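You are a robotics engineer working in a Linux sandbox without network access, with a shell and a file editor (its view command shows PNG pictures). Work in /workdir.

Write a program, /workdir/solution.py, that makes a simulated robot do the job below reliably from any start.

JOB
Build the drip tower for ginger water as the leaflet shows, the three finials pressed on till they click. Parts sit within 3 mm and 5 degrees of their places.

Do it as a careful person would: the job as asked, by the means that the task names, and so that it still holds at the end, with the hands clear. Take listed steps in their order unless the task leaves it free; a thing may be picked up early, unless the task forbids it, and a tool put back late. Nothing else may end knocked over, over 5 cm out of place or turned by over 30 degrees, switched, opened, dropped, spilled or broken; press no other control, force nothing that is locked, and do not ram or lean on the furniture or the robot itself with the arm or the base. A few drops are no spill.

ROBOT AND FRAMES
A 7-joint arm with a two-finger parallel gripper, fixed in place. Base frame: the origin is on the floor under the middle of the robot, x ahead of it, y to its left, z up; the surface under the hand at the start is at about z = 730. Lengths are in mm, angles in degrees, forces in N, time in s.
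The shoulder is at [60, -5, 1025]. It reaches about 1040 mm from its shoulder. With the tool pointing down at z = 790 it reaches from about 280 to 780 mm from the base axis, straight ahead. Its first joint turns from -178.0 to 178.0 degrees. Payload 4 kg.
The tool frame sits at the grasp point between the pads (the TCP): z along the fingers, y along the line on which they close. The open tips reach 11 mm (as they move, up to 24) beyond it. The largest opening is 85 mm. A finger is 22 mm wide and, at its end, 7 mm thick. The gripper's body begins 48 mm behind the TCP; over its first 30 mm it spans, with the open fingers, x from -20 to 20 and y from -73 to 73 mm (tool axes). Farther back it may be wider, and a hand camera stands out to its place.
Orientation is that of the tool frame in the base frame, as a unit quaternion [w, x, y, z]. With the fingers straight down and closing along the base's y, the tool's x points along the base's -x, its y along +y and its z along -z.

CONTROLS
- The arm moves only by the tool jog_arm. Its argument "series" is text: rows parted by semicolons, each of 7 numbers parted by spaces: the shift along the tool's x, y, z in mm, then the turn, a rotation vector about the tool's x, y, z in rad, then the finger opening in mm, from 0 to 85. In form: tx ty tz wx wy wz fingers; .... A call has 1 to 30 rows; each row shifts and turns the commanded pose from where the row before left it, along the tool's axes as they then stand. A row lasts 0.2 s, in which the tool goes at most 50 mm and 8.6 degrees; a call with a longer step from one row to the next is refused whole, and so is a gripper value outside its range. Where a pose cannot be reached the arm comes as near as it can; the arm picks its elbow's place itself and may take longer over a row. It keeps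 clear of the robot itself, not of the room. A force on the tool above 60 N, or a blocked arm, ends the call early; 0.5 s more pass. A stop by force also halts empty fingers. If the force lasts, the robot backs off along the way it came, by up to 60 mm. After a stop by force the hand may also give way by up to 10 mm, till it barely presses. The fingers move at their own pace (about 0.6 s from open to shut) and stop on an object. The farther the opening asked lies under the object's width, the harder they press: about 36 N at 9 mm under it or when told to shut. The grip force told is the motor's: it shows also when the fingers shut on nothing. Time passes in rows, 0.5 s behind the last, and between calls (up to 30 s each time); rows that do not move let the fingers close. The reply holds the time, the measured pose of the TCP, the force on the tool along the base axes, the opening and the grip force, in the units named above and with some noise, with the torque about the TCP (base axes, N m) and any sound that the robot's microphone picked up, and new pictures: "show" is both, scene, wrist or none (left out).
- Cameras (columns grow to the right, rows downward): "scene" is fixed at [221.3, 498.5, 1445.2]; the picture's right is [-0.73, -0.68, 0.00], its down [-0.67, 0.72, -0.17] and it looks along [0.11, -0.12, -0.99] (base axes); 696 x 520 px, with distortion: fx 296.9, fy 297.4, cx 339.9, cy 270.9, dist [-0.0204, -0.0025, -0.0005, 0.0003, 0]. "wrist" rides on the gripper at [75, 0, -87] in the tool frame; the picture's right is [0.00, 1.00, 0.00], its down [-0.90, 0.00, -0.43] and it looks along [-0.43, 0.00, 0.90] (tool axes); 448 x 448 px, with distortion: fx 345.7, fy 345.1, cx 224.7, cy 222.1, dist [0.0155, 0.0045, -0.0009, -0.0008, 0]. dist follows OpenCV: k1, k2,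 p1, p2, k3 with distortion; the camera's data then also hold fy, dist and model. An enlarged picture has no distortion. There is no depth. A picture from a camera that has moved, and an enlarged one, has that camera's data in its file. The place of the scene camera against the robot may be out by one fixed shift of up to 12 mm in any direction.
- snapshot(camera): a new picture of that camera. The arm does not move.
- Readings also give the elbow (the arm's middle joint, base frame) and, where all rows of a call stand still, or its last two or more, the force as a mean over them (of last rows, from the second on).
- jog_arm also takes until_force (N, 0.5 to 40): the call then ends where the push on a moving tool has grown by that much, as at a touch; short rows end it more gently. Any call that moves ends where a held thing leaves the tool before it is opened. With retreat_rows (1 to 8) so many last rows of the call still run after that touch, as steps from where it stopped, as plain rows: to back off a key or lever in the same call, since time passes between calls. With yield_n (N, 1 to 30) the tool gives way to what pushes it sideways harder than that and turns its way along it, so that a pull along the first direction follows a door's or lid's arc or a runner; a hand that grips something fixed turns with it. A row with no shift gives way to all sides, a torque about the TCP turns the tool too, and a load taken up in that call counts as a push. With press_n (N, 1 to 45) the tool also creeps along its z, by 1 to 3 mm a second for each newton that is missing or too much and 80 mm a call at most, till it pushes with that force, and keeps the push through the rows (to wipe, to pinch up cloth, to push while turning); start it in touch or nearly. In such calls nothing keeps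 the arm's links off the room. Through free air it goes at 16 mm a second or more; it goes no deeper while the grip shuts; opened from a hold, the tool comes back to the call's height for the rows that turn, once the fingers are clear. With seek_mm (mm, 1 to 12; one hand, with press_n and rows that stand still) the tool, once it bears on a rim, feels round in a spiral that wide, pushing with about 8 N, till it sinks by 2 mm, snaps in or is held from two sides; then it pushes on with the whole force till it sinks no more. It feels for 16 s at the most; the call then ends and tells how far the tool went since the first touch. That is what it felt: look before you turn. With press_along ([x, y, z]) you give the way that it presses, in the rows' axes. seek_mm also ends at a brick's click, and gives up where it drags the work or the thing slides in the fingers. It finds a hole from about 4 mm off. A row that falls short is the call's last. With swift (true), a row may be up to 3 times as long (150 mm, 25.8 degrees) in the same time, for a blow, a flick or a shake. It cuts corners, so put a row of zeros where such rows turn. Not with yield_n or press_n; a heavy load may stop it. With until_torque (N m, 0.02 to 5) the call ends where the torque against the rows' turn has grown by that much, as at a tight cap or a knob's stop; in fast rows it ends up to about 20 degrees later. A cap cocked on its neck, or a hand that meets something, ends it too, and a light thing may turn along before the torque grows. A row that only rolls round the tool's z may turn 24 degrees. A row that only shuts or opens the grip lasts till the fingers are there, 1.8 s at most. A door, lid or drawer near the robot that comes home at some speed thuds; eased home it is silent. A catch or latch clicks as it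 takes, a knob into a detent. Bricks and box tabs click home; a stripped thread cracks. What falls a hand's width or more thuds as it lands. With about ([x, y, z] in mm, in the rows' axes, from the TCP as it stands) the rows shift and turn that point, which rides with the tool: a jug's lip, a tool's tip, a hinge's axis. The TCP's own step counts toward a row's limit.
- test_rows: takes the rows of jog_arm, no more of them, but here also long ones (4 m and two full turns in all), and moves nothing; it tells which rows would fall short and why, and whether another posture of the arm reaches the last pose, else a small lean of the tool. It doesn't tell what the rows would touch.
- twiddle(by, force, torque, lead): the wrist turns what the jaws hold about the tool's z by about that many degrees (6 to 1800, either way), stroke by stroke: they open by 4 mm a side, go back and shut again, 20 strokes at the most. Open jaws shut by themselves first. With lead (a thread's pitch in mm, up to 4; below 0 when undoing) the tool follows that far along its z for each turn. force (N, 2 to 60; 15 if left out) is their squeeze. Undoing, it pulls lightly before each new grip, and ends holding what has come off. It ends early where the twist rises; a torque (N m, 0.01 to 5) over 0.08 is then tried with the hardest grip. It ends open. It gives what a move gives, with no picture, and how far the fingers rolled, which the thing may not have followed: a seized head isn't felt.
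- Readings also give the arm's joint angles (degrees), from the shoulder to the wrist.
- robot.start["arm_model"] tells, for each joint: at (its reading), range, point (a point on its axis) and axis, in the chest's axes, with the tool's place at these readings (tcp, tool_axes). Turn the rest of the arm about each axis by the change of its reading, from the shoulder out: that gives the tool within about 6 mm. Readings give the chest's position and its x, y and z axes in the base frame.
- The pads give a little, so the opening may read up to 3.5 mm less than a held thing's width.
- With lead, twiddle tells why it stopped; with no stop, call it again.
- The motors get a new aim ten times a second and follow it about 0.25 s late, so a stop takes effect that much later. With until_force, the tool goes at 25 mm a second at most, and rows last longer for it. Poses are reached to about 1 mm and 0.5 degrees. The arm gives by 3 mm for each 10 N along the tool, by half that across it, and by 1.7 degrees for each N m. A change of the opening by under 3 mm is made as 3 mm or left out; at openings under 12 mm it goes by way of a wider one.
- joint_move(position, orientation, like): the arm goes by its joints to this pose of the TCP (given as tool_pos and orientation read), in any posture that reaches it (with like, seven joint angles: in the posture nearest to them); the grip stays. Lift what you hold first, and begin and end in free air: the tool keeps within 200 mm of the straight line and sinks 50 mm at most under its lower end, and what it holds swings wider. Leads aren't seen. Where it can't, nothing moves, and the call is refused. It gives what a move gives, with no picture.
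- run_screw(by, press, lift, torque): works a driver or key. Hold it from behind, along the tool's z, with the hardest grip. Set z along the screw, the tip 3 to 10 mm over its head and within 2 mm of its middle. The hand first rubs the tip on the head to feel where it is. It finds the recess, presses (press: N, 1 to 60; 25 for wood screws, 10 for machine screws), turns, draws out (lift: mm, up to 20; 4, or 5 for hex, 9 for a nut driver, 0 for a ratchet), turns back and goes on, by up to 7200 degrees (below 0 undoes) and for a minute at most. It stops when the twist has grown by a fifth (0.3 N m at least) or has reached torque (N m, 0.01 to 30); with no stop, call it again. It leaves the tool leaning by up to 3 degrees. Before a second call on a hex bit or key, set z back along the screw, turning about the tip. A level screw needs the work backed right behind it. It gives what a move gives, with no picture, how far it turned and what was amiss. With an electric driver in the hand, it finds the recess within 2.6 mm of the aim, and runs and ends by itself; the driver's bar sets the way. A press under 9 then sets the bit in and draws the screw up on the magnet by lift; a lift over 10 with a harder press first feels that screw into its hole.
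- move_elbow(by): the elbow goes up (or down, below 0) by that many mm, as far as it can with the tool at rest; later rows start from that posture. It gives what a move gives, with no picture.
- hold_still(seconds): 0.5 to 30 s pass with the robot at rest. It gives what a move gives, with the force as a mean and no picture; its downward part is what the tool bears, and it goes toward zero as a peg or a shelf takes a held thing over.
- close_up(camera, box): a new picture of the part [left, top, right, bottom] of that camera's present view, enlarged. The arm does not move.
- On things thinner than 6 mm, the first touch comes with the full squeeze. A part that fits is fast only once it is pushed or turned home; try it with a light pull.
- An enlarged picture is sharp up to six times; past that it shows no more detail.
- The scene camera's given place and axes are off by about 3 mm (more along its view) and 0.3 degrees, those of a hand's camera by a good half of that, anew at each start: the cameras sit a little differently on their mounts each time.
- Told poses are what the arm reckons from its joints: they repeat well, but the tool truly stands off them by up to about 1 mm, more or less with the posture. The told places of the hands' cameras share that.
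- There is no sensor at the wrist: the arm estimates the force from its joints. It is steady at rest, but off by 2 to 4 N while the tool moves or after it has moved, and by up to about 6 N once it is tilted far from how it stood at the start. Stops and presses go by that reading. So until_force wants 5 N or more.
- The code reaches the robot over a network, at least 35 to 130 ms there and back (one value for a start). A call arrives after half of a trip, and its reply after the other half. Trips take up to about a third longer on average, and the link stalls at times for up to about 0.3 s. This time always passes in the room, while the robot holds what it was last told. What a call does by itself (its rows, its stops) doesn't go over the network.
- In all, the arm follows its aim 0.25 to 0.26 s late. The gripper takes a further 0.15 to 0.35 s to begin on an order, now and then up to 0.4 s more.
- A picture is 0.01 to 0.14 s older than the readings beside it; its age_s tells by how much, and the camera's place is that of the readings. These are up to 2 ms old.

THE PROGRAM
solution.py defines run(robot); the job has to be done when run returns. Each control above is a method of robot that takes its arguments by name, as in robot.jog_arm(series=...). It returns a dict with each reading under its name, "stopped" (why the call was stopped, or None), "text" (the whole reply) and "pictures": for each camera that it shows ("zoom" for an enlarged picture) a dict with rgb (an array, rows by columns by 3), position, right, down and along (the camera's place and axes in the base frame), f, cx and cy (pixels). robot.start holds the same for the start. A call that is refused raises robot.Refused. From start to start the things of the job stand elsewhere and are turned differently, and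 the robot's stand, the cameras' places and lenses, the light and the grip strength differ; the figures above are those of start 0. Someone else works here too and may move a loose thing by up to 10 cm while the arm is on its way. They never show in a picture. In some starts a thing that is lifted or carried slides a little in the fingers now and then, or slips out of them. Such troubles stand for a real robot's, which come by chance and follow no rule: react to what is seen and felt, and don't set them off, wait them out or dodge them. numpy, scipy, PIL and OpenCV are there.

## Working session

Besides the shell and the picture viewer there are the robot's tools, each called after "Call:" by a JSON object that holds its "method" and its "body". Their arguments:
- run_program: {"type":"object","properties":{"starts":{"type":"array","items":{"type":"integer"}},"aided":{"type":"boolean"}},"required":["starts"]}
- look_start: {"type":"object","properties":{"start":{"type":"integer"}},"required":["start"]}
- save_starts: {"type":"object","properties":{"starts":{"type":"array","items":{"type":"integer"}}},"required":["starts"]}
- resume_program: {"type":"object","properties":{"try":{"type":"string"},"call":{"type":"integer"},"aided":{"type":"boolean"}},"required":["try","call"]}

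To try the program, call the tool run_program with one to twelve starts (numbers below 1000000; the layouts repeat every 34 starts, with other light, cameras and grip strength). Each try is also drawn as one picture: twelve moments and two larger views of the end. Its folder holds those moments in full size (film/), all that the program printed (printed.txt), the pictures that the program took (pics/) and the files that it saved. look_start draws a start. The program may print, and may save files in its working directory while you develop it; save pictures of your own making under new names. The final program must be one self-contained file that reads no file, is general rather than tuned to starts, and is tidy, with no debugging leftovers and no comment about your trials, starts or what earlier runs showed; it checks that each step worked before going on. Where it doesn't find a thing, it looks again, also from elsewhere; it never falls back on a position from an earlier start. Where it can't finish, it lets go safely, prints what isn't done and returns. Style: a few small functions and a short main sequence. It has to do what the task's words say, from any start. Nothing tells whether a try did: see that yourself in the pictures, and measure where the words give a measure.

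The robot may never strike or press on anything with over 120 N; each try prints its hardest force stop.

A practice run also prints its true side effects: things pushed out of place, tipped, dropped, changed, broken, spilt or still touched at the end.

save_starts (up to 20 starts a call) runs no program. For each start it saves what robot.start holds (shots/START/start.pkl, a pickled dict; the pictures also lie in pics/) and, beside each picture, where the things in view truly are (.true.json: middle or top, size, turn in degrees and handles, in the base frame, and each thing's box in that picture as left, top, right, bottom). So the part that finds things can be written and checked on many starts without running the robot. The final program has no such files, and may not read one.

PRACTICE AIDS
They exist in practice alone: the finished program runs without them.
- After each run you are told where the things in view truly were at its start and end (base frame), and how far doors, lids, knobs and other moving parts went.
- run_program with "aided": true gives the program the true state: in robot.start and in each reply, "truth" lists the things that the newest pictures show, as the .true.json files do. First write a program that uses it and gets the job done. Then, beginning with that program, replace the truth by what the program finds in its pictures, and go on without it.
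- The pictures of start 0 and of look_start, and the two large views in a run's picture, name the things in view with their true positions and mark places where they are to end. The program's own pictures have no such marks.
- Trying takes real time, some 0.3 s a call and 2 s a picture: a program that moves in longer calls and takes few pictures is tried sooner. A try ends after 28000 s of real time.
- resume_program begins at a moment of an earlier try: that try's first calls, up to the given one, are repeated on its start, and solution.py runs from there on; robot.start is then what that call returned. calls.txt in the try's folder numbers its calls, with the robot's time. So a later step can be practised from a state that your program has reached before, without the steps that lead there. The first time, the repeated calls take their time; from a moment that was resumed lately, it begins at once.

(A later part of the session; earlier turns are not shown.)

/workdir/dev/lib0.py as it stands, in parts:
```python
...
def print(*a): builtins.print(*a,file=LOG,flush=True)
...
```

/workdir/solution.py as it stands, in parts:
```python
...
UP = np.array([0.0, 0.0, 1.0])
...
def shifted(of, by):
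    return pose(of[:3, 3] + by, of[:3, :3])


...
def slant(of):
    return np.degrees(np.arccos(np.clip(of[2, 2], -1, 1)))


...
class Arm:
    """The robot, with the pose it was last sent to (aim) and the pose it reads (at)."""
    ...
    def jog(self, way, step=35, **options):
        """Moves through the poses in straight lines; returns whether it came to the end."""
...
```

```bash
cd /workdir && sed -n 1240,1616p solution.py
```

```text
        for thing in self.find(views, Chart(views), ROUND_SHAPES, SURE) + doubted:
            self.identify(thing) if thing.shape in ROUND_SHAPES else None
        for shape in ROUND_SHAPES:
            if missing(shape, self.things):
                self.find_fallen(views, shape)


# ---------------------------------------------------------------- picking up

PICK_RISE, PLACE_RISE, HOVER = 100, 70, 25


def at_release(seat):
    return Thing(seat.shape, shifted(seat.pose, DROPS.get(seat.shape, 0) * UP))


def plan_transfer(parts, seat, things, holds, limit=40, avoid=()):
    """The easiest way to bring one of the parts to the seat: its cost, and the grip as part, hold and tool pose."""
    best, around = (limit, None), [thing for thing in things if thing not in parts]
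    for hold in holds:
        spent = hold.cost + best_tool(hold, at_release(seat), around, PLACE_RISE, best[0] - hold.cost)[0]
        for part in parts:
            others = [thing for thing in things if thing is not part]
            cost, tool = best_tool(hold, part, others, PICK_RISE, best[0] - spent, avoid)
            if tool is not None:
                best = spent + cost, (part, hold, tool)
    return best


def stopovers(shape, at):
    """The poses in which to let go of a part that rests like this, each with the pose that it then comes to.

    It is left as it is or turned a good way towards upright; a flat part is let go on its edge and falls onto its foot.
    """
    tilt, upright = slant(at), pose(TABLE * UP)
    standing = [(upright, upright)] * int(shape not in POSTS and (tilt < 15 or shape.width_at(1) > 20))
    if tilt < 15:
        return standing
    same = [(shape.resting(tilt),) * 2]
    if shape in (LID, FILTER):
        return same + [(shape.resting(45), upright)]
    return same + standing + [(shape.resting(90),) * 2] * int(tilt > 110)


def resting_places(bench, part):
    """The stopovers for a part at the clear spots of the table."""
    shape = part.shape
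    for (spot, room), rests in product(bench.spots, stopovers(shape, part.pose)):
        for turn in TURNS[::3] if on_its_side(rests[0]) or shape is DECK else TURNS[:1]:
            stop, after = (Thing(shape, pose(spot) @ turn @ rest) for rest in rests)
            if room > shape.reach + 5 and gap(stop.hull() + 10 * UP, bench.others(part)) > 11:
                yield stop, after


def hems_in(bench, other, parts, seat, holds):
    """Whether another part touches one of the parts, or keeps the hand from bringing it to the seat."""
    if other.shape not in PARTS or min(apart(other.middle, part.middle) for part in parts) > 200:
        return False
    touches = any(other.distance(part.hull()).min() < 12 for part in parts)
    return touches or bool(plan_transfer(parts, seat, bench.others(other), holds)[1])


def plan_detour(bench, parts, seat):
    """The easiest stop and grip for laying aside a part that cannot reach the seat in one go, or one that hems it in."""
    best, onward = (80, None), usable_holds(at_release(seat), holds_for(seat.shape), bench.tower, PLACE_RISE)
    for part in bench.loose:
        if part in parts or hems_in(bench, part, parts, seat, onward):
            around = bench.others(part)
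            rough = list(rough_holds(part)) if slant(part.pose) > 15 else []
            first = sorted(usable_holds(part, holds_for(part.shape) + rough, around, PICK_RISE), key=lambda hold: hold.cost)
            for stop, after in resting_places(bench, part) if first else ():
                later = plan_transfer([after] if part in parts else parts, seat, around + [after], onward)[0]
                lengthwise = abs(after.pose[:2, 2] @ unit((after.middle - SHOULDER)[:2]))  # the hand leans best sideways
                later += slant(after.pose) / 10 + 4 * lengthwise if part in parts else 5
                cost, grip = plan_transfer([part], stop, bench.things, first, best[0] - later)
                best = (later + cost, (stop, grip)) if grip else best
    return best[1]


def sight(bench, part):
    """Looks at a part at rest and corrects its pose; returns the move that this took."""
    views, others = [bench.look(part.middle, part.shape.reach + 15)], bench.others(part)
    shift = slide(views, [part], 14 if on_its_side(part.pose) else 8, others)[0]
    move, support = refine(views, [part.moved(shift)], freedom_of(part), others)
    if support < LIKELY:
        bench.forget(part)
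        raise Trouble(f"the {part.shape.name} is not where it was")
    part.pose = move @ shift @ part.pose
    return move @ shift


def guesses_in_hand(view, tool, part):
    """Where a held part may have gone to, each with its freedom along the tool's axes, a reach for its edges and a bonus.

    A slim or clear part hardly shows its distance, so that it is rather taken to have stayed or slid straight down.
    """
    pitch = 0 if part.shape is FINIAL else 4
    freedom = [3, 3, 3, 3, 4, 4] if part.shape is DECK else [3, 0.3, 3, 0.3, pitch + 0.1, 0.3]
    turned = [part.moved(tool @ spin("y", angle) @ inverse(tool)) for angle in range(-10 * pitch, 10 * pitch + 1, 5)]
    slides = [(*slide([view], [guess], 25, axes=tool[:3, [0, 2]].T), guess) for guess in turned]
    shift, _, slid = max(slides, key=lambda entry: entry[1])
    guesses = [(part, freedom, 2, 0.05), (slid.moved(shift), freedom, 2, 0)]
    if part.shape is DECK:
        guesses += [(part.moved(tool @ spin("z", yaw) @ inverse(tool)), freedom, 6, 0) for yaw in (-9, 0, 9)]
    if part.shape.radius < 20 or part.shape.colour == "glass":
        sunk = part.moved(slide([view], [part], 25, axes=UP[None])[0])
        guesses += [(part, [0.3] * 3 + [0.1] * 3, 2, 0.2), (sunk, [0.3] * 3 + [0.1] * 3, 2, 0.15)]
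    return guesses


def check_hold(bench):
    """Measures how the part sits between the pads."""
    held, tool, fits = bench.held, bench.arm.at, []
    if held.hold.rough:
        return
    view = bench.look(carry(tool, held.middle), held.shape.reach + 15)
    for part, freedom, reach, bonus in guesses_in_hand(view, tool, held.moved(tool)):
        for reach in (reach, 2):
            move, support = refine([view], [part], freedom, axes=tool[:3, :3], reach=reach)
            part = part.moved(move)
        fits.append((support + bonus, support, inverse(tool) @ part.pose))
    _, support, seen = max(fits, key=lambda fit: fit[0])
    if support < POSSIBLE:
        raise Trouble(f"the {held.shape.name} cannot be made out between the fingers")
    held.pose = seen


def pick_up(bench, part, hold, tool):
    """Goes down on a part, looking again on the way, grips and lifts it, and checks the grip by width and by eye."""
    arm, part.pose = bench.arm, tool @ inverse(hold.tool)
    arm.fingers(hold.opening)
    bench.travel(shifted(tool, PICK_RISE * UP))
    above = part.hull()[:, 2].max() + 10 - carry(tool, hand_points(hold.opening))[:, 2].min()
    for rise in (above, 0):
        tool = sight(bench, part) @ tool
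        way = [shifted(tool, (arm.aim[2, 3] - tool[2, 3]) * UP), shifted(tool, rise * UP)]
        if not bench.move(way, step=5, until_force=9):
            tips = carry(arm.at, [[0, side * (hold.opening / 2 + 4), tip_reach(hold.opening)] for side in (1, -1)])
            bench.bumps += [Thing(BUMP, pose(tip - BUMP.height * UP)) for tip in tips]
            raise Trouble(f"the fingers met something by the {part.shape.name}")
    if np.linalg.norm(carry(sight(bench, part), tool[:3, 3]) - tool[:3, 3]) > 4:
        raise Trouble(f"the {part.shape.name} shifted between the fingers")
    width = arm.fingers(0)
    if not (0.45 * hold.width if hold.rough else hold.width - 4) < width < hold.width + 4:
        arm.fingers(hold.opening)
        raise Trouble(f"the fingers did not close on the {part.shape.name}")
    bench.forget(part)
    bench.held = Held(part, arm.at, hold, width)
    bench.move([shifted(arm.aim, 20 * UP)], step=7)
    bench.move([shifted(tool, PICK_RISE * UP)], step=20)
    check_hold(bench)


# ---------------------------------------------------------------- setting down

PROBES = [(0, 0, 0)] + [carry(spin("z", angle + side), [radius, 0, 0])
                        for radius, angles in ((1.8, (0, 60, 120)), (3.6, (0, 30, 150, 60, 120, 90)))
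                        for angle in angles for side in (0, 180)]


def bring_over(bench, seat, depth):
    """Carries the held part to just over its seat, turned as suits the hand."""
    held = bench.held
    tool = best_tool(held.as_held(), at_release(seat), bench.things, PLACE_RISE, spare=0.5)[1]
    if tool is None:
        raise Trouble(f"the {seat.shape.name} cannot be set down as it is held")
    seat.pose = shifted(tool @ held.pose, -DROPS.get(seat.shape, 0) * UP)
    bench.travel(shifted(tool, PLACE_RISE * UP))
    check_hold(bench)
    bench.move([shifted(seat.pose @ inverse(held.pose), (depth + HOVER) * UP)], step=10)


def check_seat(bench, seat, depth):
    """Measures where the seat is by the parts that make it up, or else by the whole tower, and moves both to match."""
    near = [thing for thing in bench.tower if thing.distance(seat.hull()).min() < 25]
    for mates, span in ((near, 55), (bench.tower, 120)):
        view, others = bench.look(seat.pose[:3, 3] + depth * UP, span), bench.things + [bench.held.moved(bench.arm.at)]
        move, support = refine([view], mates, [1.5, 1.5, 0.01, 0.01, 0.01, 0.01], others)
        if support > POSSIBLE:
            bench.drift = (bench.drift + carry(move, seat.middle) - seat.middle) * (bench.tower[0] not in near)
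            for thing in bench.tower + [seat]:
                thing.pose = move @ thing.pose
            return
    raise Trouble("the tower is not where it was")


def centred(bench, seat):
    """The seat, moved within its play towards where the base puts it, so that the stack does not creep sideways."""
    play = 0 if seat.shape in (*POSTS, DECK, FINIAL) else 0.9
    return Thing(seat.shape, shifted(seat.pose, -unit(bench.drift) * min(np.linalg.norm(bench.drift), play)))


def lower(bench, goal, depth, drop=0):
    """Lowers the tool gently till it bears on something, or down to the drop; returns how far short of the goal it is."""
    arm, foot = bench.arm, np.zeros(3) if bench.held is None else bench.held.pose[:3, 3]
    for height, step in ((depth + 4, 5), (depth - 5, 1), (3, 2.5), (-20, 1)):
        height, start = max(height, drop or height), arm.aim[2, 3] - goal[2, 3]
        if start > height + 0.1 and not bench.move([shifted(goal, height * UP)], step=step, until_force=8):
            if apart(arm.at[:3, 3], goal[:3, 3]) > 7:
                raise Trouble("the hand does not get over the seat")
            return arm.at[2, 3] - goal[2, 3]
        if height > depth:
            goal = shifted(goal, (carry(arm.aim, foot) - carry(arm.at, foot)) * [1, 1, 0])
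            bench.move([shifted(goal, (height - 1) * UP)], until_force=8)
    if not drop:
        raise Trouble("nothing was felt where the seat should be")
    return 0


def set_down(bench, seat, depth, drop=0):
    """Brings the held part into its seat, trying again round about where it comes to rest on the rim, and lets go."""
    for probe in PROBES:
        goal = seat.pose @ inverse(bench.held.pose)
        goal = shifted(goal, carry(spin("z", bearing(goal[:, 0])), probe))
        bench.move([shifted(goal, (depth + HOVER) * UP)], step=10)
        if lower(bench, goal, depth, drop) < min(0.6 * depth, 7):
            opening, bench.held = bench.held.hold.opening, None
            bench.arm.fingers(opening)
            bench.move([shifted(bench.arm.aim, PLACE_RISE * UP)], step=10)
            return
        bench.move([shifted(bench.arm.aim, HOVER * UP)], step=10)
        check_hold(bench)
    raise Trouble(f"the {seat.shape.name} does not go into its seat")


def lay_aside(bench, stop, depth):
    bring_over(bench, stop, depth)
    set_down(bench, stop, depth)
    bench.identify(stop) if on_its_side(stop.pose) else bench.loose.append(stop)


def put_back(bench):
    """Returns the held part to where it was taken from."""
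    origin = bench.held.origin
    bench.travel(shifted(origin.pose @ inverse(bench.held.pose), PLACE_RISE * UP))
    set_down(bench, origin, 30)


def press_home(bench, finial):
    """Presses a finial down with the lowest edge of the shut finger tips, harder and harder till it snaps on."""
    arm, snaps, top = bench.arm, bench.arm.snaps, finial.pose[:3, 3] + FINIAL.height * UP
    goals = (facing(top, lean, 0, tip_reach(0)) @ pose([min(lean, 11), 0, 0]) for lean in range(0, 64, 4))
    goal = next((goal for goal in goals if joints_for(shifted(goal, 2 * HOVER * UP), 4) is not None), None)
    if goal is None:
        raise Trouble("the finial is out of reach")
    arm.fingers(0)
    bench.travel(shifted(goal, 2 * HOVER * UP))
    lower(bench, goal, 3)
    start = arm.aim
    for push in range(3, 61, 3):
        if arm.snaps > snaps or arm.reply["contact_force"][2] > 50 or np.linalg.norm(arm.at[:3, 3] - start[:3, 3]) > 6:
            break
        arm.send([np.r_[-1.5 * start[2, :3], 0, 0, 0]] * 2)
        arm.aim = shifted(start, -push * UP)
    bench.move([start, shifted(start, 2 * HOVER * UP)], step=10)
    arm.fingers(40)


def shows_seated(bench, view, part):
    move = refine([view], [part], [1.5, 1.5, 1.5, 1.5, 1.5, 1], bench.things)[0]
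    score = likeness([view], part.moved(move), bench.things)
    return score > LIKELY


def top_shows(bench):
    """Whether a picture shows the tower's last part in its seat, from where the hand is or else from the sides."""
    part = bench.tower[-1]
    span = part.shape.reach + 25
    if np.linalg.norm(bench.arm.at[:3, 3] - part.middle) < 200 and shows_seated(bench, bench.look(part.middle, span), part):
        return True
    return sum(shows_seated(bench, view, part) for view in bench.inspect(part.middle, span)) > 1


# ---------------------------------------------------------------- the job

ATTEMPTS = 8


def seat_for(bench, number):
    shape, place, _ = STEPS[number]
    return Thing(shape, bench.tower[0].pose @ pose(place))


def fetch(bench, seat, tried):
    """Picks up a part for the seat with a grip unlike those tried before, by way of a clear spot if need be."""
    for limit in (14, 25, 40, 40):
        parts = [thing for thing in bench.loose if thing.shape is seat.shape]
        if not parts:
            raise Trouble(f"no {seat.shape.name} is to be seen")
        grip = plan_transfer(parts, seat, bench.things, holds_for(seat.shape), limit + 4 * len(tried), tried)[1]
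        if grip:
            tried.append(grip[2])
            return pick_up(bench, *grip)
        detour = plan_detour(bench, parts, seat)
        if detour:
            pick_up(bench, *detour[1])
            lay_aside(bench, detour[0], 10)
    raise Trouble(f"no grip on the {seat.shape.name} leaves the hand room")


def install(bench, seat, depth, tried):
    """Fetches a part and sets it in its seat. A held deck hides its seat, so that one is not measured again."""
    fetch(bench, seat, tried)
    bring_over(bench, seat, depth)
    if seat.shape is not DECK:
        check_seat(bench, seat, depth)
    set_down(bench, centred(bench, seat), depth, DROPS.get(seat.shape, 0))
    bench.tower.append(seat)


def take_stock(bench, number, attempt):
    """Frees the hand and looks over the table. A part let go at its seat is set if it shows there and nowhere else."""
    at_seat = len(bench.tower) > number + 1
    if bench.held is not None:
        put_back(bench)
    elif bench.tower and not at_seat:
        at_seat = apart(bench.arm.at[:3, 3], seat_for(bench, number).middle) < 50
    if at_seat:
        seat = seat_for(bench, number)
        bench.tower[number + 1:] = [Thing(copy(seat.shape), seat.pose)]  # in the hand's way, yet still searched for
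    bench.survey(offset=(0, 5, -5, 10)[attempt % 4])
    if at_seat:
        absent, bench.tower[-1].shape = missing(seat.shape, bench.things), seat.shape
        if not (absent and top_shows(bench)):
            bench.tower.pop()


def back_off(bench):
    bench.arm.jog(raised(bench.arm.aim, bench.arm.aim[2, 3] + PLACE_RISE)[1:], step=10)


def carry_out(bench, number):
    """Does one of the leaflet's steps, afresh after each trouble; returns whether the part is in its seat."""
    shape, _, depth = STEPS[number]
    tried, snaps, bench.bumps = [], bench.arm.snaps, []
    for attempt in range(ATTEMPTS):
        if attempt % 4 == 0:
            bench.duds, bench.least = [], LIKELY if attempt else CLEAR
        try:
            if attempt or not number:
                take_stock(bench, number, attempt)
            if len(bench.tower) == number + 1:
                install(bench, seat_for(bench, number), depth, tried)
            for presses_left in (3, 2, 1, 0):
                if not top_shows(bench):
                    raise Trouble(f"the {shape.name} does not show in its seat")
                if shape is not FINIAL or bench.arm.snaps > snaps or not presses_left:
                    return True
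                press_home(bench, bench.tower[-1])
        except (RuntimeError, ValueError, bench.robot.Refused) as trouble:  # a fit that fails is a trouble, too
            print(f"Trouble: {trouble}.")
            back_off(bench)
    return False


def empty_hand(bench):
    """Puts a held part back or, failing that, lowers it onto whatever is under it."""
    try:
        put_back(bench)
    except (RuntimeError, ValueError, bench.robot.Refused):
        bench.arm.jog([shifted(bench.arm.aim, (TABLE - bench.arm.aim[2, 3]) * UP)], step=5, until_force=8)
        bench.arm.fingers(min(85, bench.arm.reply["width"] + 12))


def run(robot):
    bench, undone = Bench(robot), []
    bench.arm.jog(raised(bench.arm.aim, OVERHEAD))
    for number in range(len(STEPS)):
        if not carry_out(bench, number):
            undone.append("still to be set are: " + ", ".join(part.name for part in PARTS[number:]))
            break
    if bench.arm.snaps < STOCK[FINIAL]:
        undone.append(f"only {bench.arm.snaps} of the finials clicked")
    if bench.held is not None:
        empty_hand(bench)
    back_off(bench)
    print("Not done: " + "; ".join(undone) + "." if undone else "The drip tower is built.")
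```

```bash
cd /workdir && ls runs/042_start977/pics | grep png | tr '\n' ' ' | cut -c1-6000; echo; sed -n 255,345p runs/042_start977/calls.txt | cut -c1-150; ls dev; cat build.sh
```

```text
000_scene.png 000_wrist.png 005_wrist.png 007_wrist.png 009_wrist.png 012_wrist.png 014_wrist.png 016_wrist.png 019_wrist.png 021_wrist.png 023_wrist.png 026_wrist.png 028_wrist.png 030_wrist.png 033_wrist.png 035_wrist.png 037_wrist.png 040_wrist.png 045_zoom.png 049_zoom.png 053_zoom.png 057_zoom.png 061_zoom.png 065_zoom.png 069_zoom.png 073_zoom.png 077_zoom.png 081_zoom.png 084_zoom.png 088_zoom.png 092_zoom.png 095_zoom.png 099_zoom.png 102_zoom.png 106_zoom.png 110_zoom.png 113_zoom.png 117_zoom.png 122_zoom.png 125_zoom.png 127_zoom.png 131_zoom.png 136_zoom.png 138_zoom.png 147_zoom.png 151_zoom.png 154_zoom.png 156_zoom.png 160_zoom.png 165_zoom.png 167_zoom.png 177_zoom.png 181_zoom.png 183_zoom.png 186_zoom.png 190_zoom.png 194_zoom.png 197_zoom.png 206_zoom.png 211_zoom.png 213_zoom.png 215_zoom.png 219_zoom.png 224_zoom.png 226_zoom.png 235_zoom.png 241_zoom.png 243_zoom.png 245_zoom.png 249_zoom.png 252_zoom.png 263_zoom.png 267_zoom.png 270_zoom.png 272_zoom.png 276_zoom.png 283_wrist.png 286_wrist.png 289_wrist.png 292_wrist.png 295_wrist.png 299_wrist.png 302_wrist.png 305_wrist.png 308_wrist.png 311_wrist.png 314_wrist.png 317_wrist.png 321_wrist.png 324_wrist.png 327_wrist.png 330_wrist.png 336_zoom.png 340_zoom.png 344_zoom.png 348_zoom.png 351_zoom.png 354_zoom.png 357_zoom.png 361_zoom.png 364_zoom.png 367_zoom.png 370_zoom.png 374_zoom.png 377_zoom.png 380_zoom.png 383_zoom.png 388_zoom.png 392_zoom.png 395_zoom.png 398_zoom.png 402_zoom.png 405_zoom.png 410_wrist.png 413_wrist.png 416_wrist.png 419_wrist.png 422_wrist.png 426_wrist.png 429_wrist.png 432_wrist.png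 435_wrist.png 438_wrist.png 441_wrist.png 444_wrist.png 447_wrist.png 450_wrist.png 453_wrist.png 457_wrist.png 461_zoom.png 464_zoom.png 467_zoom.png 471_zoom.png 474_zoom.png 477_zoom.png 480_zoom.png 483_zoom.png 486_zoom.png 490_zoom.png 493_zoom.png 496_zoom.png 501_wrist.png 504_wrist.png 507_wrist.png 510_wrist.png 514_wrist.png 517_wrist.png 520_wrist.png 523_wrist.png 526_wrist.png 529_wrist.png 532_wrist.png 535_wrist.png 538_wrist.png 541_wrist.png 544_wrist.png 547_wrist.png 551_zoom.png 554_zoom.png 557_zoom.png 562_wrist.png 565_wrist.png 568_wrist.png 571_wrist.png 574_wrist.png 578_wrist.png 581_wrist.png 584_wrist.png 587_wrist.png 590_wrist.png 593_wrist.png 596_wrist.png 599_wrist.png 602_wrist.png 605_wrist.png 608_wrist.png 613_zoom.png 616_zoom.png 619_zoom.png 622_zoom.png 625_zoom.png 628_zoom.png 631_zoom.png 635_zoom.png 638_zoom.png 641_zoom.png 644_zoom.png 647_zoom.png 652_wrist.png 655_wrist.png 658_wrist.png 661_wrist.png 665_wrist.png 668_wrist.png 671_wrist.png 674_wrist.png 677_wrist.png 680_wrist.png 683_wrist.png 686_wrist.png 689_wrist.png 692_wrist.png 695_wrist.png 698_wrist.png 704_zoom.png 707_zoom.png 710_zoom.png 713_zoom.png 716_zoom.png 719_zoom.png 722_zoom.png 725_zoom.png 728_zoom.png 732_zoom.png 735_zoom.png 738_zoom.png 743_wrist.png 746_wrist.png 749_wrist.png 752_wrist.png 755_wrist.png 758_wrist.png 761_wrist.png 764_wrist.png 767_wrist.png 771_wrist.png 774_wrist.png 777_wrist.png 780_wrist.png 783_wrist.png 786_wrist.png 789_wrist.png 792_zoom.png 795_zoom.png 798_zoom.png 801_zoom.png 804_zoom.png 807_zoom.png 811_zoom.png 814_zoom.png 817_zoom.png 822_wrist.png 825_wrist.png 828_wrist.png 831_wrist.png 834_wrist.png 837_wrist.png 840_wrist.png 843_wrist.png 846_wrist.png 849_wrist.png 852_wrist.png 855_wrist.png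 859_wrist.png 862_wrist.png 865_wrist.png 868_wrist.png 

255 423.6 s joint_move
256 423.6 s snapshot
257 426.4 s jog_arm
258 427.6 s joint_move
259 427.6 s snapshot
260 429.6 s jog_arm
261 431.4 s joint_move
262 431.5 s snapshot
263 434.2 s jog_arm
264 435.0 s joint_move
265 435.1 s snapshot
266 437.4 s jog_arm
267 438.5 s joint_move
268 438.5 s snapshot
269 440.9 s jog_arm
270 441.8 s joint_move
271 441.9 s snapshot
272 445.0 s jog_arm
273 445.9 s joint_move
274 445.9 s snapshot
275 448.3 s jog_arm
276 449.2 s joint_move
277 449.2 s snapshot
278 451.8 s jog_arm
279 452.7 s joint_move
280 452.9 s snapshot
281 455.2 s jog_arm
282 456.9 s joint_move
283 457.0 s snapshot
284 459.3 s jog_arm
285 460.3 s joint_move
286 460.3 s snapshot
287 462.7 s jog_arm
288 463.6 s joint_move
289 463.6 s snapshot
290 472.8 s jog_arm
291 476.4 s jog_arm
292 477.4 s joint_move
293 478.3 s jog_arm
294 478.4 s close_up
295 483.9 s jog_arm
296 486.0 s joint_move
297 486.7 s jog_arm
298 486.8 s close_up
299 490.0 s jog_arm
300 491.5 s joint_move
301 492.4 s jog_arm
302 492.5 s close_up
303 502.8 s jog_arm
304 504.4 s joint_move
305 504.5 s close_up
306 509.9 s jog_arm
307 510.7 s joint_move
308 510.7 s close_up
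309 513.7 s jog_arm
310 514.7 s joint_move
311 514.8 s close_up
312 523.5 s jog_arm
313 524.5 s joint_move
314 524.5 s close_up
315 529.9 s jog_arm
316 531.5 s joint_move
317 531.5 s close_up
318 534.5 s jog_arm
319 535.8 s joint_move
320 535.8 s close_up
321 548.1 s jog_arm
322 550.0 s joint_move
323 550.0 s close_up
324 555.4 s jog_arm
325 557.6 s joint_move
326 557.7 s close_up
327 560.6 s jog_arm
328 562.2 s joint_move
329 562.3 s close_up
330 570.3 s jog_arm
331 571.6 s joint_move
332 571.6 s close_up
333 577.0 s jog_arm
334 579.1 s joint_move
335 579.1 s close_up
336 582.1 s jog_arm
337 583.8 s joint_move
338 583.8 s close_up
339 592.9 s jog_arm
340 594.2 s joint_move
341 595.2 s jog_arm
342 595.2 s close_up
343 601.0 s jog_arm
344 602.5 s joint_move
345 603.5 s jog_arm
col.py
corr0.pkl
corr1.pkl
corr16.pkl
corr19.pkl
corr26.pkl
corr28.pkl
crash.py
data.py
e1.py
e2.py
e3.py
e4.py
e5.py
e50.py
e51.py
e52.py
e53.py
e54.py
e55.py
e56.py
e57.py
e58.py
e6.py
ed.py
inject.py
lg.sh
lib0.py
log.txt
lying.pkl
m0.txt
m1.txt
mc.py
mc3.txt
mc4.txt
mc_make.py
mkres.py
mont.py
o0.txt
o1.txt
o2.txt
plan.txt
scenes.pkl
st.sh
t1.py
t10.py
t11.py
t12.py
t13.py
t14.py
t15.py
t16.py
t17.py
t18.py
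t19.py
t2.py
t20.py
t21.py
t22.py
t23.py
t24.py
t25.py
t26.py
t27.py
t28.py
t29.py
t3.py
t30.py
t31.py
t32.py
t33.py
t34.py
t4.py
t40.py
t41.py
t42.py
t43.py
t44.py
t45.py
t46.py
t47.py
t48.py
t49.py
t5.py
t50.py
t51.py
t52.py
t53.py
t54.py
t55.py
t56.py
t57.py
t58.py
t59.py
t6.py
t60.py
t61.py
t62.py
t63.py
t7.py
t8.py
t9.py
util.py
#!/bin/bash
# ./build.sh -> dev build with logging; ./build.sh final -> clean build
cd /workdir
if [ "$1" = final ]; then cat src/*.py | grep -v '# DEV$' > solution.py; else cat src/*.py > solution.py; fi
python3 -c "import ast;ast.parse(open('/workdir/solution.py').read())" && wc -l solution.py
```

```bash
cd /workdir && cat dev/mont.py; python3 - <<'E'
from PIL import Image, ImageDraw
import glob
d='runs/042_start977/pics/'
names=['276_zoom','311_wrist','314_wrist','292_wrist','295_wrist','336_zoom','340_zoom','344_zoom','348_zoom','351_zoom','354_zoom','357_zoom','361_zoom','364_zoom','367_zoom','370_zoom','374_zoom','377_zoom','380_zoom','383_zoom','388_zoom','392_zoom','395_zoom','398_zoom']
W=300
im=Image.new('RGB',(W*6,W*4))
for i,n in enumerate(names):
    p=Image.open(d+n+'.png').convert('RGB').resize((W,W))
    ImageDraw.Draw(p).text((4,4),n,fill=(255,255,0))
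    im.paste(p,(W*(i%6),W*(i//6)))
im.save('m977.png')
E
```

```text
import sys
from PIL import Image,ImageDraw
def mont(files,out,cols=3,size=448):
    rows=(len(files)+cols-1)//cols
    m=Image.new('RGB',(cols*size,rows*size))
    for k,f in enumerate(files):
        i=Image.open(f).convert('RGB'); s=size/max(i.size); i=i.resize((int(i.width*s),int(i.height*s)),Image.LANCZOS)
        ImageDraw.Draw(i).text((3,3),f.split('/')[-1][:-4],fill='red',font_size=13)
        m.paste(i,((k%cols)*size,(k//cols)*size))
    m.save(out)
if __name__=='__main__':
    mont(sys.argv[4:],sys.argv[1],int(sys.argv[2]),int(sys.argv[3]))
```

View /workdir/m977.png

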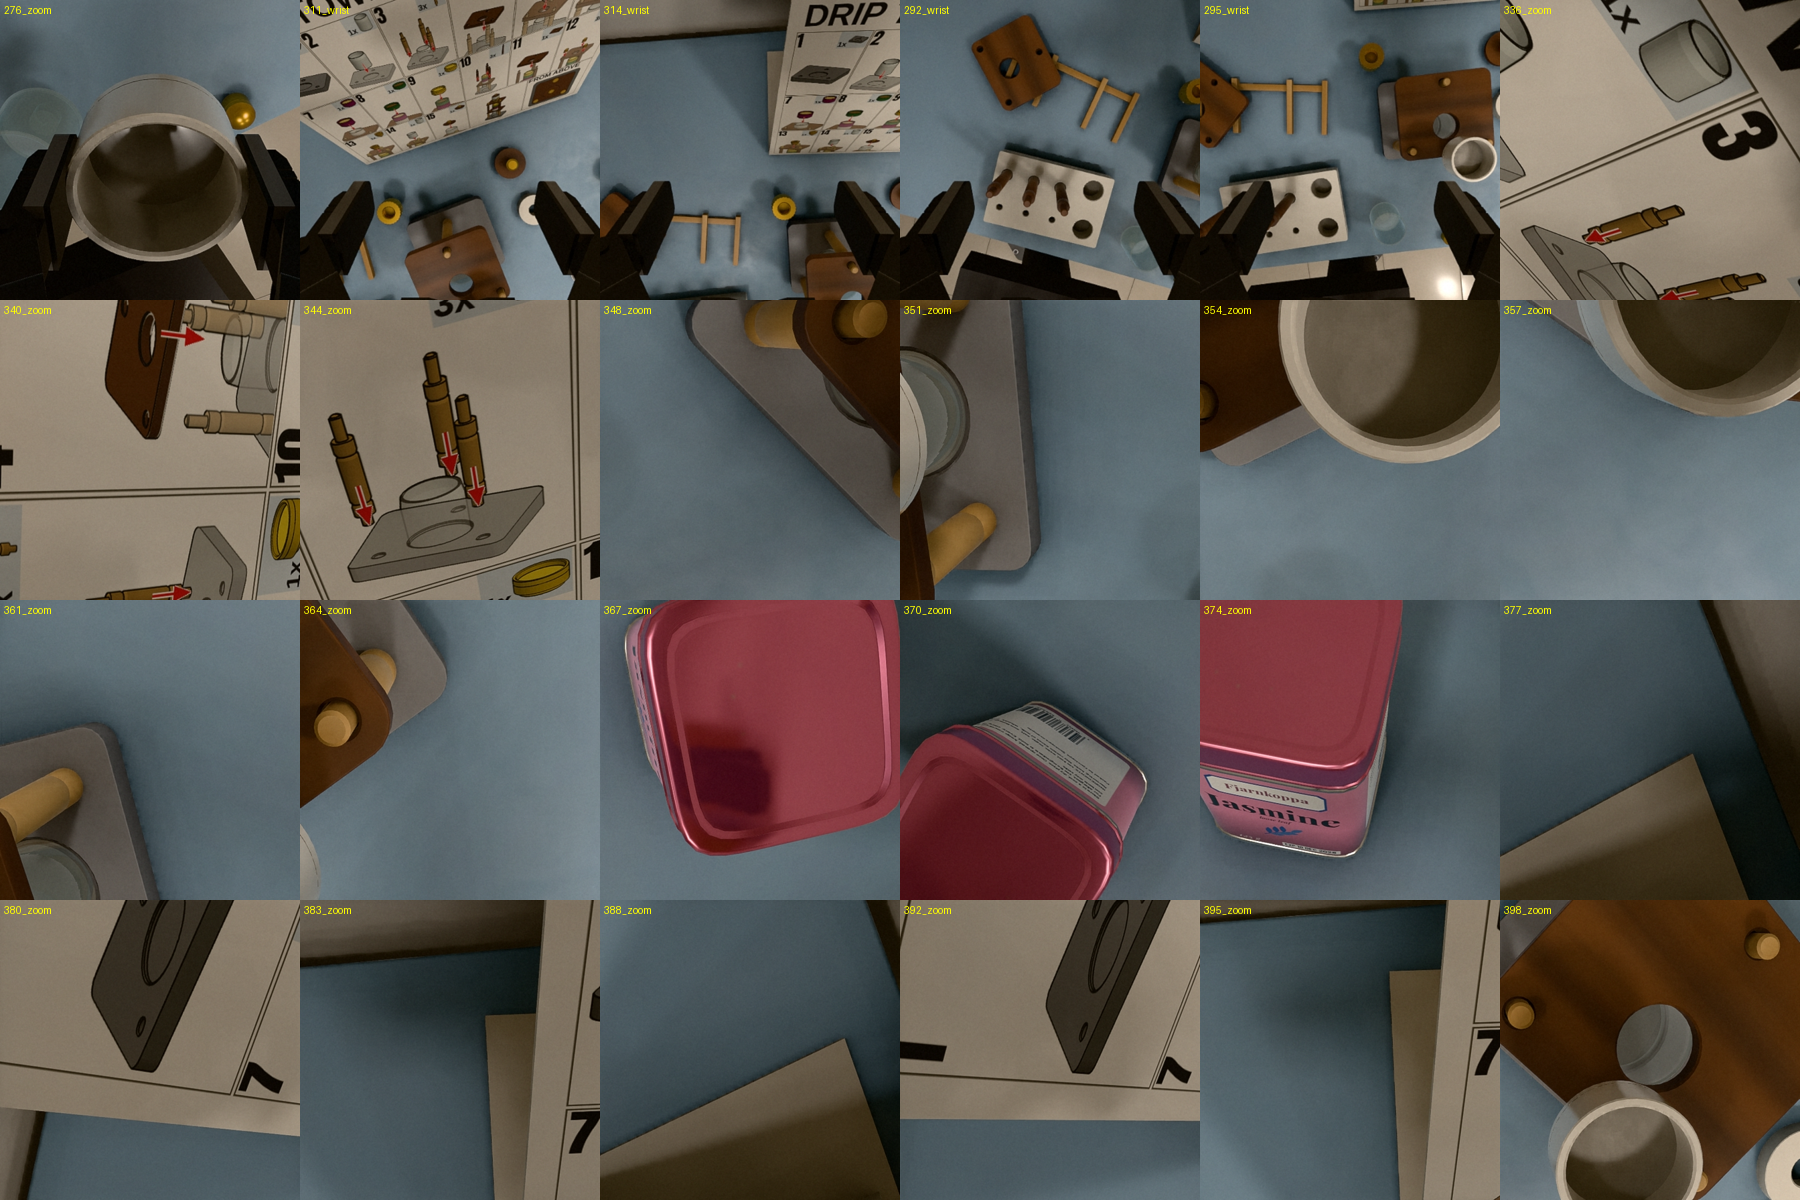

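```bash
cd /workdir && cat dev/mkres.py; echo ------; cat src/h_dev.py; echo ------; grep -n '# DEV$' src/*.py | cut -c1-170; echo -----; cat dev/inject.py | head -60; echo ----; cat dev/ed.py; sed -n 215,254p runs/042_start977/calls.txt
```

```text
# mkres.py RUNDIR CRASH [last step] [extra code file]: appends a resume harness to solution.py
from crash import *
import subprocess
d='/workdir/runs/'+sys.argv[1]; C=crash(d,int(sys.argv[2])); B=C['carry_out']['bench']; n=C['carry_out']['number']; l=looks(d)[-1]
last=int(sys.argv[3]) if len(sys.argv)>3 else 20
table=Chart(surveys(d)[0](),1400,4.0).table_edges()
T=lambda ts:[(t.shape.name,t.pose.tolist()) for t in ts]
subprocess.run(['/workdir/build.sh'])
open('/workdir/solution.py','a').write(f'''
def run0(robot):
    robot.start["pictures"] = robot.snapshot(camera="wrist")["pictures"]
    bench = Bench(robot); SH = {{s.name: s for s in [*STOCK, LEAFLET]}}
    bench.tower, bench.loose = ([Thing(SH[n], np.array(p)) for n, p in ts] for ts in ({T(B['tower'])}, {T(B['loose'])}))
    bench.correction, bench.tint, bench.table = np.array({l['correction'].tolist()}), np.array({l['tint'].tolist()}), np.array({table.tolist()})
    bench.offsets = [np.array({l['offset'].tolist()})] * 500
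    bench.arm.opening = round(robot.start["width"])
    back_off(bench); take_stock(bench, {n}, 1)
    for number in range({n}, {last}):
        log("==", STEPS[number][0].name, bench.arm.reply["time"])
        if not carry_out(bench, number): print("failed", number); break
    back_off(bench)
ATTEMPTS = 3
''')
print(n)
------
import pickle, sys  # DEV
LOG = open("log.txt", "w")  # DEV
np.set_printoptions(precision=1, suppress=True, linewidth=200)  # DEV
def log(*a): print(*a, file=LOG, flush=True)  # DEV
run0, LOOKS, DUMPS = run, [], []  # DEV
def dev_dump():  # DEV
    tb, out = sys.exc_info()[2], []  # DEV
    while tb:  # DEV
        out.append((tb.tb_frame.f_code.co_name, {k: flat(v) for k, v in tb.tb_frame.f_locals.items() if flat(v) is not None})); tb = tb.tb_next  # DEV
    pickle.dump(out, open("crash%d.pkl" % len(DUMPS), "wb")); DUMPS.append(1)  # DEV
def run(robot):  # DEV
    try: run0(robot)  # DEV
    except Exception: dev_dump(); raise  # DEV
    finally: pickle.dump(LOOKS, open("looks.pkl", "wb"))  # DEV
def flat(v):  # DEV
    if isinstance(v, Thing): return ("T", v.shape.name, v.pose.copy())  # DEV
    if isinstance(v, Bench): return dict(tower=flat(v.tower), loose=flat(v.loose), aim=v.arm.aim, spots=v.spots, held=flat(v.held))  # DEV
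    if isinstance(v, (list, tuple)): return [flat(x) for x in v]  # DEV
    return v if isinstance(v, (np.ndarray, int, float, str)) else None  # DEV
def dev_look(bench, view, tag, extra=None):  # DEV
    LOOKS.append(dict(tag=tag, lens=view.lens, told=view.told, correction=bench.correction, offset=np.median(bench.offsets, axis=0), at=bench.arm.at, width=bench.arm.reply["width"], tint=bench.tint, extra=flat(extra), time=bench.arm.reply["time"], **flat(bench)))  # DEV
------
src/e_arm.py:16:        log("  HEARD", reply["heard"], reply["time"]) if reply.get("heard") else 0  # DEV
src/f_bench.py:83:        log("  move", arrived, self.arm.at[:3, 3], self.arm.reply["stopped"], self.arm.reply["contact_force"], self.arm.reply["width"], self.arm.reply["
src/f_bench.py:150:        log("calibrate", fit.x * [2, 2, 2, .3, .3, .3, 1, 1, 1], "cost %.1f" % fit.cost, len(seen))  # DEV
src/f_bench.py:167:        log("found", *("%s %.2f %s|" % (t.shape.name, s, t.pose[:3, 3].round()) for s, t in fits if t in likeliest(fits, self.things, least)))  # DEV
src/f_bench.py:181:        log("  identify", guess.shape.name, guess.middle, *("%s %.2f %s t%.0f|" % (t.shape.name, s, t.middle.round(), slant(t.pose)) for s, t in sorted
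src/f_bench.py:214:        log("base %.2f" % score)  # DEV
src/g_build.py:22:    log("plan cost %.1f" % best[0]) if avoid != () else 0  # DEV
src/g_build.py:73:    log("detour cost %.1f" % best[0], best[1] and (best[1][0].shape.name, best[1][0].middle, slant(best[1][0].pose), best[1][1][1].rough))  # DEV
src/g_build.py:82:    log("  sight %.2f" % support, carry(move @ shift, part.middle) - part.middle, "t%.1f" % slant(move @ part.pose)); dev_look(bench, views[0], "sight",
src/g_build.py:121:    change = seen @ inverse(held.pose); log("  hold", "#%d" % np.argmax([f[0] for f in fits]), *("%.2f" % f[1] for f in fits), carry(change, held.middl
src/g_build.py:129:    log("pick", part.shape.name, part.middle, "tilt %.0f lean %.0f" % (180 - slant(tool), 180 - slant(hold.tool)), hold.tool[:3, 3])  # DEV
src/g_build.py:144:    log("  width", width, hold.width, arm.at[:3, 3] - tool[:3, 3])  # DEV
src/g_build.py:180:        log("  seat %.2f" % support, move[:3, 3], "drift", bench.drift + move[:3, 3]); dev_look(bench, view, "seat", [t.moved(move) for t in mates])  #
src/g_build.py:201:            log("  in", arm.at[:3, 3] - goal[:3, 3], arm.reply["contact_force"], "" if arm.reply["stopped"] else "SHORT")  # DEV
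src/g_build.py:206:            log("  lag", carry(arm.at, foot) - carry(arm.aim, foot))  # DEV
src/g_build.py:259:    log("  pressed %.0f" % (180 - slant(goal)), arm.at[:3, 3] - goal[:3, 3], "%.1f" % (arm.at[2, 3] - arm.aim[2, 3]), arm.reply["contact_force"], arm.s
src/g_build.py:267:    log("  placed %.2f" % score, carry(move, part.middle) - part.middle, "t%.1f" % slant(move), "c%.2f" % colour_share([view], part.moved(move), bench.
src/g_build.py:358:            log("TROUBLE", trouble, bench.arm.reply["time"], bench.arm.at[:3, 3]); dev_dump()  # DEV
src/g_build.py:376:        log("==", PARTS[number].name, bench.arm.reply["time"])  # DEV
src/h_dev.py:1:import pickle, sys  # DEV
src/h_dev.py:2:LOG = open("log.txt", "w")  # DEV
src/h_dev.py:3:np.set_printoptions(precision=1, suppress=True, linewidth=200)  # DEV
src/h_dev.py:4:def log(*a): print(*a, file=LOG, flush=True)  # DEV
src/h_dev.py:5:run0, LOOKS, DUMPS = run, [], []  # DEV
src/h_dev.py:6:def dev_dump():  # DEV
src/h_dev.py:7:    tb, out = sys.exc_info()[2], []  # DEV
src/h_dev.py:8:    while tb:  # DEV
src/h_dev.py:9:        out.append((tb.tb_frame.f_code.co_name, {k: flat(v) for k, v in tb.tb_frame.f_locals.items() if flat(v) is not None})); tb = tb.tb_next  # DEV
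src/h_dev.py:10:    pickle.dump(out, open("crash%d.pkl" % len(DUMPS), "wb")); DUMPS.append(1)  # DEV
src/h_dev.py:11:def run(robot):  # DEV
src/h_dev.py:12:    try: run0(robot)  # DEV
src/h_dev.py:13:    except Exception: dev_dump(); raise  # DEV
src/h_dev.py:14:    finally: pickle.dump(LOOKS, open("looks.pkl", "wb"))  # DEV
src/h_dev.py:15:def flat(v):  # DEV
src/h_dev.py:16:    if isinstance(v, Thing): return ("T", v.shape.name, v.pose.copy())  # DEV
src/h_dev.py:17:    if isinstance(v, Bench): return dict(tower=flat(v.tower), loose=flat(v.loose), aim=v.arm.aim, spots=v.spots, held=flat(v.held))  # DEV
src/h_dev.py:18:    if isinstance(v, (list, tuple)): return [flat(x) for x in v]  # DEV
src/h_dev.py:19:    return v if isinstance(v, (np.ndarray, int, float, str)) else None  # DEV
src/h_dev.py:20:def dev_look(bench, view, tag, extra=None):  # DEV
src/h_dev.py:21:    LOOKS.append(dict(tag=tag, lens=view.lens, told=view.told, correction=bench.correction, offset=np.median(bench.offsets, axis=0), at=bench.arm.at, widt
-----
import os, random
SETS = [(5, 8, 14, 17, 19), (6, 9, 15, 16, 18), (7, 12, 14, 18, 19), (3, 6, 13, 16, 17)]
travel0, STATE = Bench.travel, {}
def travel1(self, goal):
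    if "todo" not in STATE:
        seed = int(abs(self.robot.start["pictures"]["wrist"]["rgb"].astype(int).sum()))
        STATE["rng"] = random.Random(seed)
        STATE["todo"] = set(PLAN[tuple(np.round(self.robot.start["tool_pos"][:2]).astype(int))] if tuple(np.round(self.robot.start["tool_pos"][:2]).astype(int)) in PLAN else SETS[seed % 4])
        log("INJECT", STATE["todo"], os.getcwd())
    number = len(self.tower) - 1
    if self.held is not None and number in STATE["todo"]:
        STATE["todo"].remove(number)
        up, across, down = way_between(self.arm.aim, goal, self.riding(), self.things)
        way = up[1:] + across[1:]
        way = way[:1 + int(len(way) * STATE["rng"].uniform(0.1, 0.65))]
        while len(way) > 1 and apart(way[-1][:3, 3], self.tower[0].middle) < 150: way.pop()
        self.arm.jog(way[:-2]) if len(way) > 2 else 0
        self.arm.opening = self.held.hold.opening
        self.arm.jog(way[-2:]); self.arm.fingers(self.held.hold.opening); self.arm.fingers(0)
        log("DROPPED", self.held.shape.name, self.arm.at[:3, 3])
        self.move([self.arm.aim])
    travel0(self, goal)
Bench.travel = travel1
ATTEMPTS = 4
----
def sub(f,a,b):
    f='/workdir/src/'+f; s=open(f).read(); assert a in s,(f,a); open(f,'w').write(s.replace(a,b,1))
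def between(f,a,b,new):
    f='/workdir/src/'+f; s=open(f).read(); i=s.index(a); j=s.index(b,i) if b else len(s); open(f,'w').write(s[:i]+new+s[j:])
215 361.6 s joint_move
216 361.6 s close_up
217 363.3 s jog_arm
218 364.0 s jog_arm
219 365.6 s jog_arm
220 366.3 s jog_arm
221 368.8 s jog_arm
222 370.7 s jog_arm
223 373.0 s jog_arm
224 374.2 s jog_arm
225 376.5 s jog_arm
226 376.5 s close_up
227 377.9 s jog_arm
228 380.0 s jog_arm
229 381.1 s joint_move
230 381.1 s close_up
231 385.0 s jog_arm
232 385.0 s close_up
233 387.0 s jog_arm
234 387.1 s close_up
235 389.0 s jog_arm
236 390.1 s jog_arm
237 392.2 s jog_arm
238 392.3 s close_up
239 395.1 s jog_arm
240 397.6 s jog_arm
241 399.2 s jog_arm
242 405.7 s jog_arm
243 408.6 s joint_move
244 408.7 s snapshot
245 411.4 s jog_arm
246 413.7 s joint_move
247 413.7 s snapshot
248 415.6 s jog_arm
249 417.4 s joint_move
250 417.5 s snapshot
251 419.4 s jog_arm
252 420.7 s joint_move
253 420.8 s snapshot
254 422.8 s jog_arm
```

```bash
cd /workdir && cat runs/041_start872/printed.txt | head; ls runs/041_start872/pics | grep png | tr '\n' ' ' | cut -c1-1800; echo; sed -n 222,256p runs/041_start872/calls.txt; head -5 runs/041_start872/calls.txt; nproc
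```

```text
Trouble: the funnel slipped out of the fingers.
Trouble: no funnel is to be seen.
Trouble: no funnel is to be seen.
Trouble: no funnel is to be seen.
Trouble: no funnel is to be seen.
Trouble: no funnel is to be seen.
Trouble: no funnel is to be seen.
Trouble: no funnel is to be seen.
Not done: still to be set are: funnel, filter disc, ginger basket, cumin basket, lemon peel basket, dark post, dark post, dark post, deck, finial, finial, finial, valve, tank, lid; only 0 of the finials clicked.
000_scene.png 000_wrist.png 005_wrist.png 007_wrist.png 009_wrist.png 012_wrist.png 014_wrist.png 017_wrist.png 019_wrist.png 022_wrist.png 024_wrist.png 026_wrist.png 029_wrist.png 031_wrist.png 033_wrist.png 036_wrist.png 038_wrist.png 040_wrist.png 044_zoom.png 048_zoom.png 052_zoom.png 056_zoom.png 060_zoom.png 064_zoom.png 068_zoom.png 072_zoom.png 076_zoom.png 080_zoom.png 083_zoom.png 087_zoom.png 091_zoom.png 094_zoom.png 098_zoom.png 1001_zoom.png 1004_zoom.png 102_zoom.png 105_zoom.png 109_zoom.png 112_zoom.png 116_zoom.png 119_zoom.png 123_zoom.png 126_zoom.png 132_zoom.png 134_zoom.png 137_zoom.png 141_zoom.png 145_zoom.png 148_zoom.png 156_zoom.png 161_zoom.png 163_zoom.png 165_zoom.png 170_zoom.png 174_zoom.png 176_zoom.png 186_zoom.png 191_zoom.png 193_zoom.png 195_zoom.png 199_zoom.png 204_zoom.png 206_zoom.png 216_zoom.png 220_zoom.png 222_zoom.png 224_zoom.png 228_zoom.png 233_zoom.png 235_zoom.png 244_zoom.png 250_zoom.png 252_zoom.png 254_zoom.png 258_zoom.png 262_zoom.png 272_zoom.png 278_zoom.png 280_zoom.png 282_zoom.png 290_wrist.png 294_wrist.png 297_wrist.png 300_wrist.png 303_wrist.png 306_wrist.png 309_wrist.png 313_wrist.png 316_wrist.png 319_wrist.png 322_wrist.png 325_wrist.png 328_wrist.png 331_wrist.png 335_wrist.png 338_wrist.png 341_zoom.png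 344_zoom.png 348_zoom.png 351_zoom.png 354_zoom.png 357_zoom.png 361_zoom.png 364_zoom.png 367_zoom.png 370_zoom.png 374_zoom.png 377_zoom.png 380_zoom.png 383_zoom.png 386_zoom.png 390_zoom.png 393_zoom.png 396_zoom.png 401_wrist.png 404_wrist.png 408_wrist.png 411_wrist.png 414_wrist.png 417_wrist.png 420_wrist.png 423_wrist.png 426_wrist.png 429_wrist.png 432_wrist.png 436_wrist.png 439_wrist.png 442_wrist.png 445_wrist.png 448_wrist.png 451_zoom.png 454_zoom.png 458_zoom.png 461_zoom.png 464_zo

222 388.2 s jog_arm
223 389.8 s jog_arm
224 389.9 s close_up
225 393.5 s jog_arm
226 394.3 s joint_move
227 394.4 s close_up
228 396.0 s jog_arm
229 396.8 s jog_arm
230 398.4 s jog_arm
231 399.2 s jog_arm
232 401.4 s jog_arm
233 403.4 s jog_arm
234 405.6 s jog_arm
235 406.8 s jog_arm
236 409.0 s jog_arm
237 409.1 s close_up
238 410.8 s jog_arm
239 414.6 s jog_arm
240 416.0 s joint_move
241 417.3 s jog_arm
242 417.4 s close_up
243 420.7 s jog_arm
244 420.8 s close_up
245 423.3 s jog_arm
246 423.4 s close_up
247 425.2 s jog_arm
248 426.4 s jog_arm
249 428.1 s jog_arm
250 430.5 s jog_arm
251 432.1 s jog_arm
252 434.6 s jog_arm
253 436.1 s joint_move
254 436.2 s snapshot
255 438.2 s jog_arm
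256 439.2 s joint_move
1 1.3 s jog_arm
2 2.1 s jog_arm
3 10.7 s joint_move
4 10.8 s snapshot
5 13.0 s joint_move
2
```

```bash
cd /workdir && cp final_v1.py solution.py && cat >> solution.py <<'E'

def run(robot):
    arm = Arm(robot); arm.opening = 0
    def show(tag):
        robot.snapshot(camera="wrist"); robot.snapshot(camera="scene")
        print(tag, arm.at[:3, 3].round(1), "tilt", round(180 - slant(arm.at)), arm.reply["width"], arm.reply["gripper_force"], arm.reply["contact_force"], arm.reply["stopped"], arm.reply.get("heard"))
    show("gripped")
    arm.jog([shifted(arm.aim, 20 * UP)], step=7); show("20")
    for k in range(4):
        arm.jog([shifted(arm.aim, 20 * UP)], step=20); show(str(40 + 20 * k))
E
```

```text
(no output)
```

Call:
{"method": "resume_program", "body": {"try": "041_start872", "call": 247}}

```text
start 872: the program ran to its end; ended at 431 s after 17 calls; force stops 0; side effects: drip funnel on the floor; picture: runs/043_start872/film.png
truly, at the start (base frame, mm): tower base middle [604.0, 253.0, 741.0], turned -40.0 degrees; pale post middle [229.0, 378.0, 811.0], turned -47.0 degrees; dark post middle [275.0, 420.0, 814.0], turned -47.0 degrees; pale post middle [263.0, 341.0, 811.0], turned -47.0 degrees; dark post middle [309.0, 383.0, 814.0], turned -47.0 degrees; pale post middle [297.0, 304.0, 811.0], turned -47.0 degrees; dark post middle [343.0, 346.0, 814.0], turned -47.0 degrees; tower deck middle [328.0, 625.0, 744.0], turned 26.0 degrees; tower deck middle [501.0, 458.0, 748.0], turned -42.0 degrees; ginger basket middle [743.0, 48.0, 747.0], turned -9.0 degrees; cumin basket middle [647.0, -83.0, 743.0], turned -53.0 degrees; lemon peel basket middle [853.0, 114.0, 743.0], turned 43.0 degrees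; carafe middle [577.0, 58.0, 761.0], turned 169.0 degrees; drip funnel middle [236.0, 289.0, 751.0], turned 20.0 degrees; filter disc middle [761.0, -174.0, 738.0], turned 165.0 degrees; drip valve middle [391.0, 309.0, 760.0], turned -47.0 degrees
truly, at the end (base frame, mm): tower base middle [604.0, 253.0, 741.0], turned -40.0 degrees; pale post middle [633.0, 287.0, 799.0], turned -117.0 degrees; dark post middle [275.0, 420.0, 814.0], turned -47.0 degrees; pale post middle [535.0, 252.0, 799.0], turned -102.0 degrees; dark post middle [309.0, 383.0, 814.0], turned -47.0 degrees; pale post middle [614.0, 185.0, 799.0], turned -72.0 degrees; dark post middle [343.0, 346.0, 814.0], turned -47.0 degrees; tower deck middle [328.0, 625.0, 744.0], turned 26.0 degrees; tower deck middle [603.0, 253.0, 843.0], turned -40.0 degrees; ginger basket middle [743.0, 48.0, 747.0], turned -9.0 degrees; cumin basket middle [647.0, -83.0, 743.0], turned -53.0 degrees; lemon peel basket middle [853.0, 114.0, 743.0], turned 43.0 degrees; carafe middle [595.0, 241.0, 779.0], turned -171.0 degrees; filter disc middle [761.0, -174.0, 738.0], turned 165.0 degrees; drip valve middle [391.0, 309.0, 760.0], turned -47.0 degrees; water tank middle [457.0, 106.0, 766.0], turned -53.0 degrees
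gripped [231.5 267.1 779.1] tilt 3 53.3 38.2 [-1.3, -0.7, 2.5] None None
20 [231.3 267.5 799.8] tilt 3 53.3 38.1 [-2.3, -0.9, 0.1] None None
40 [231.5 267.5 820. ] tilt 3 53.3 0.0 [-1.5, -0.6, 0.6] None None
60 [231.5 267.5 824.1] tilt 3 0.0 31.3 [-2.8, -0.6, 0.7] stopped in row 1: the held thing left the tool; the commanded pose is now the measured one thud
80 [231.2 266.8 843.7] tilt 3 0.0 31.7 [-1.0, -0.8, 0.9] None None
100 [231.6 267.2 864.3] tilt 3 0.0 31.3 [-1.2, -1.5, 2.1] None None
```

```bash
cd /workdir && cp final_v1.py solution.py; ls runs/043_start872/pics | grep png | tr '\n' ' '; python3 dev/mont.py m872.png 4 400 runs/041_start872/pics/282_zoom.png $(ls runs/043_start872/pics/*wrist.png | tail -6)
```

```text
285_wrist.png 286_scene.png 288_wrist.png 289_scene.png 291_wrist.png 292_scene.png 294_wrist.png 295_scene.png 297_wrist.png 298_scene.png 300_wrist.png 301_scene.png 
```

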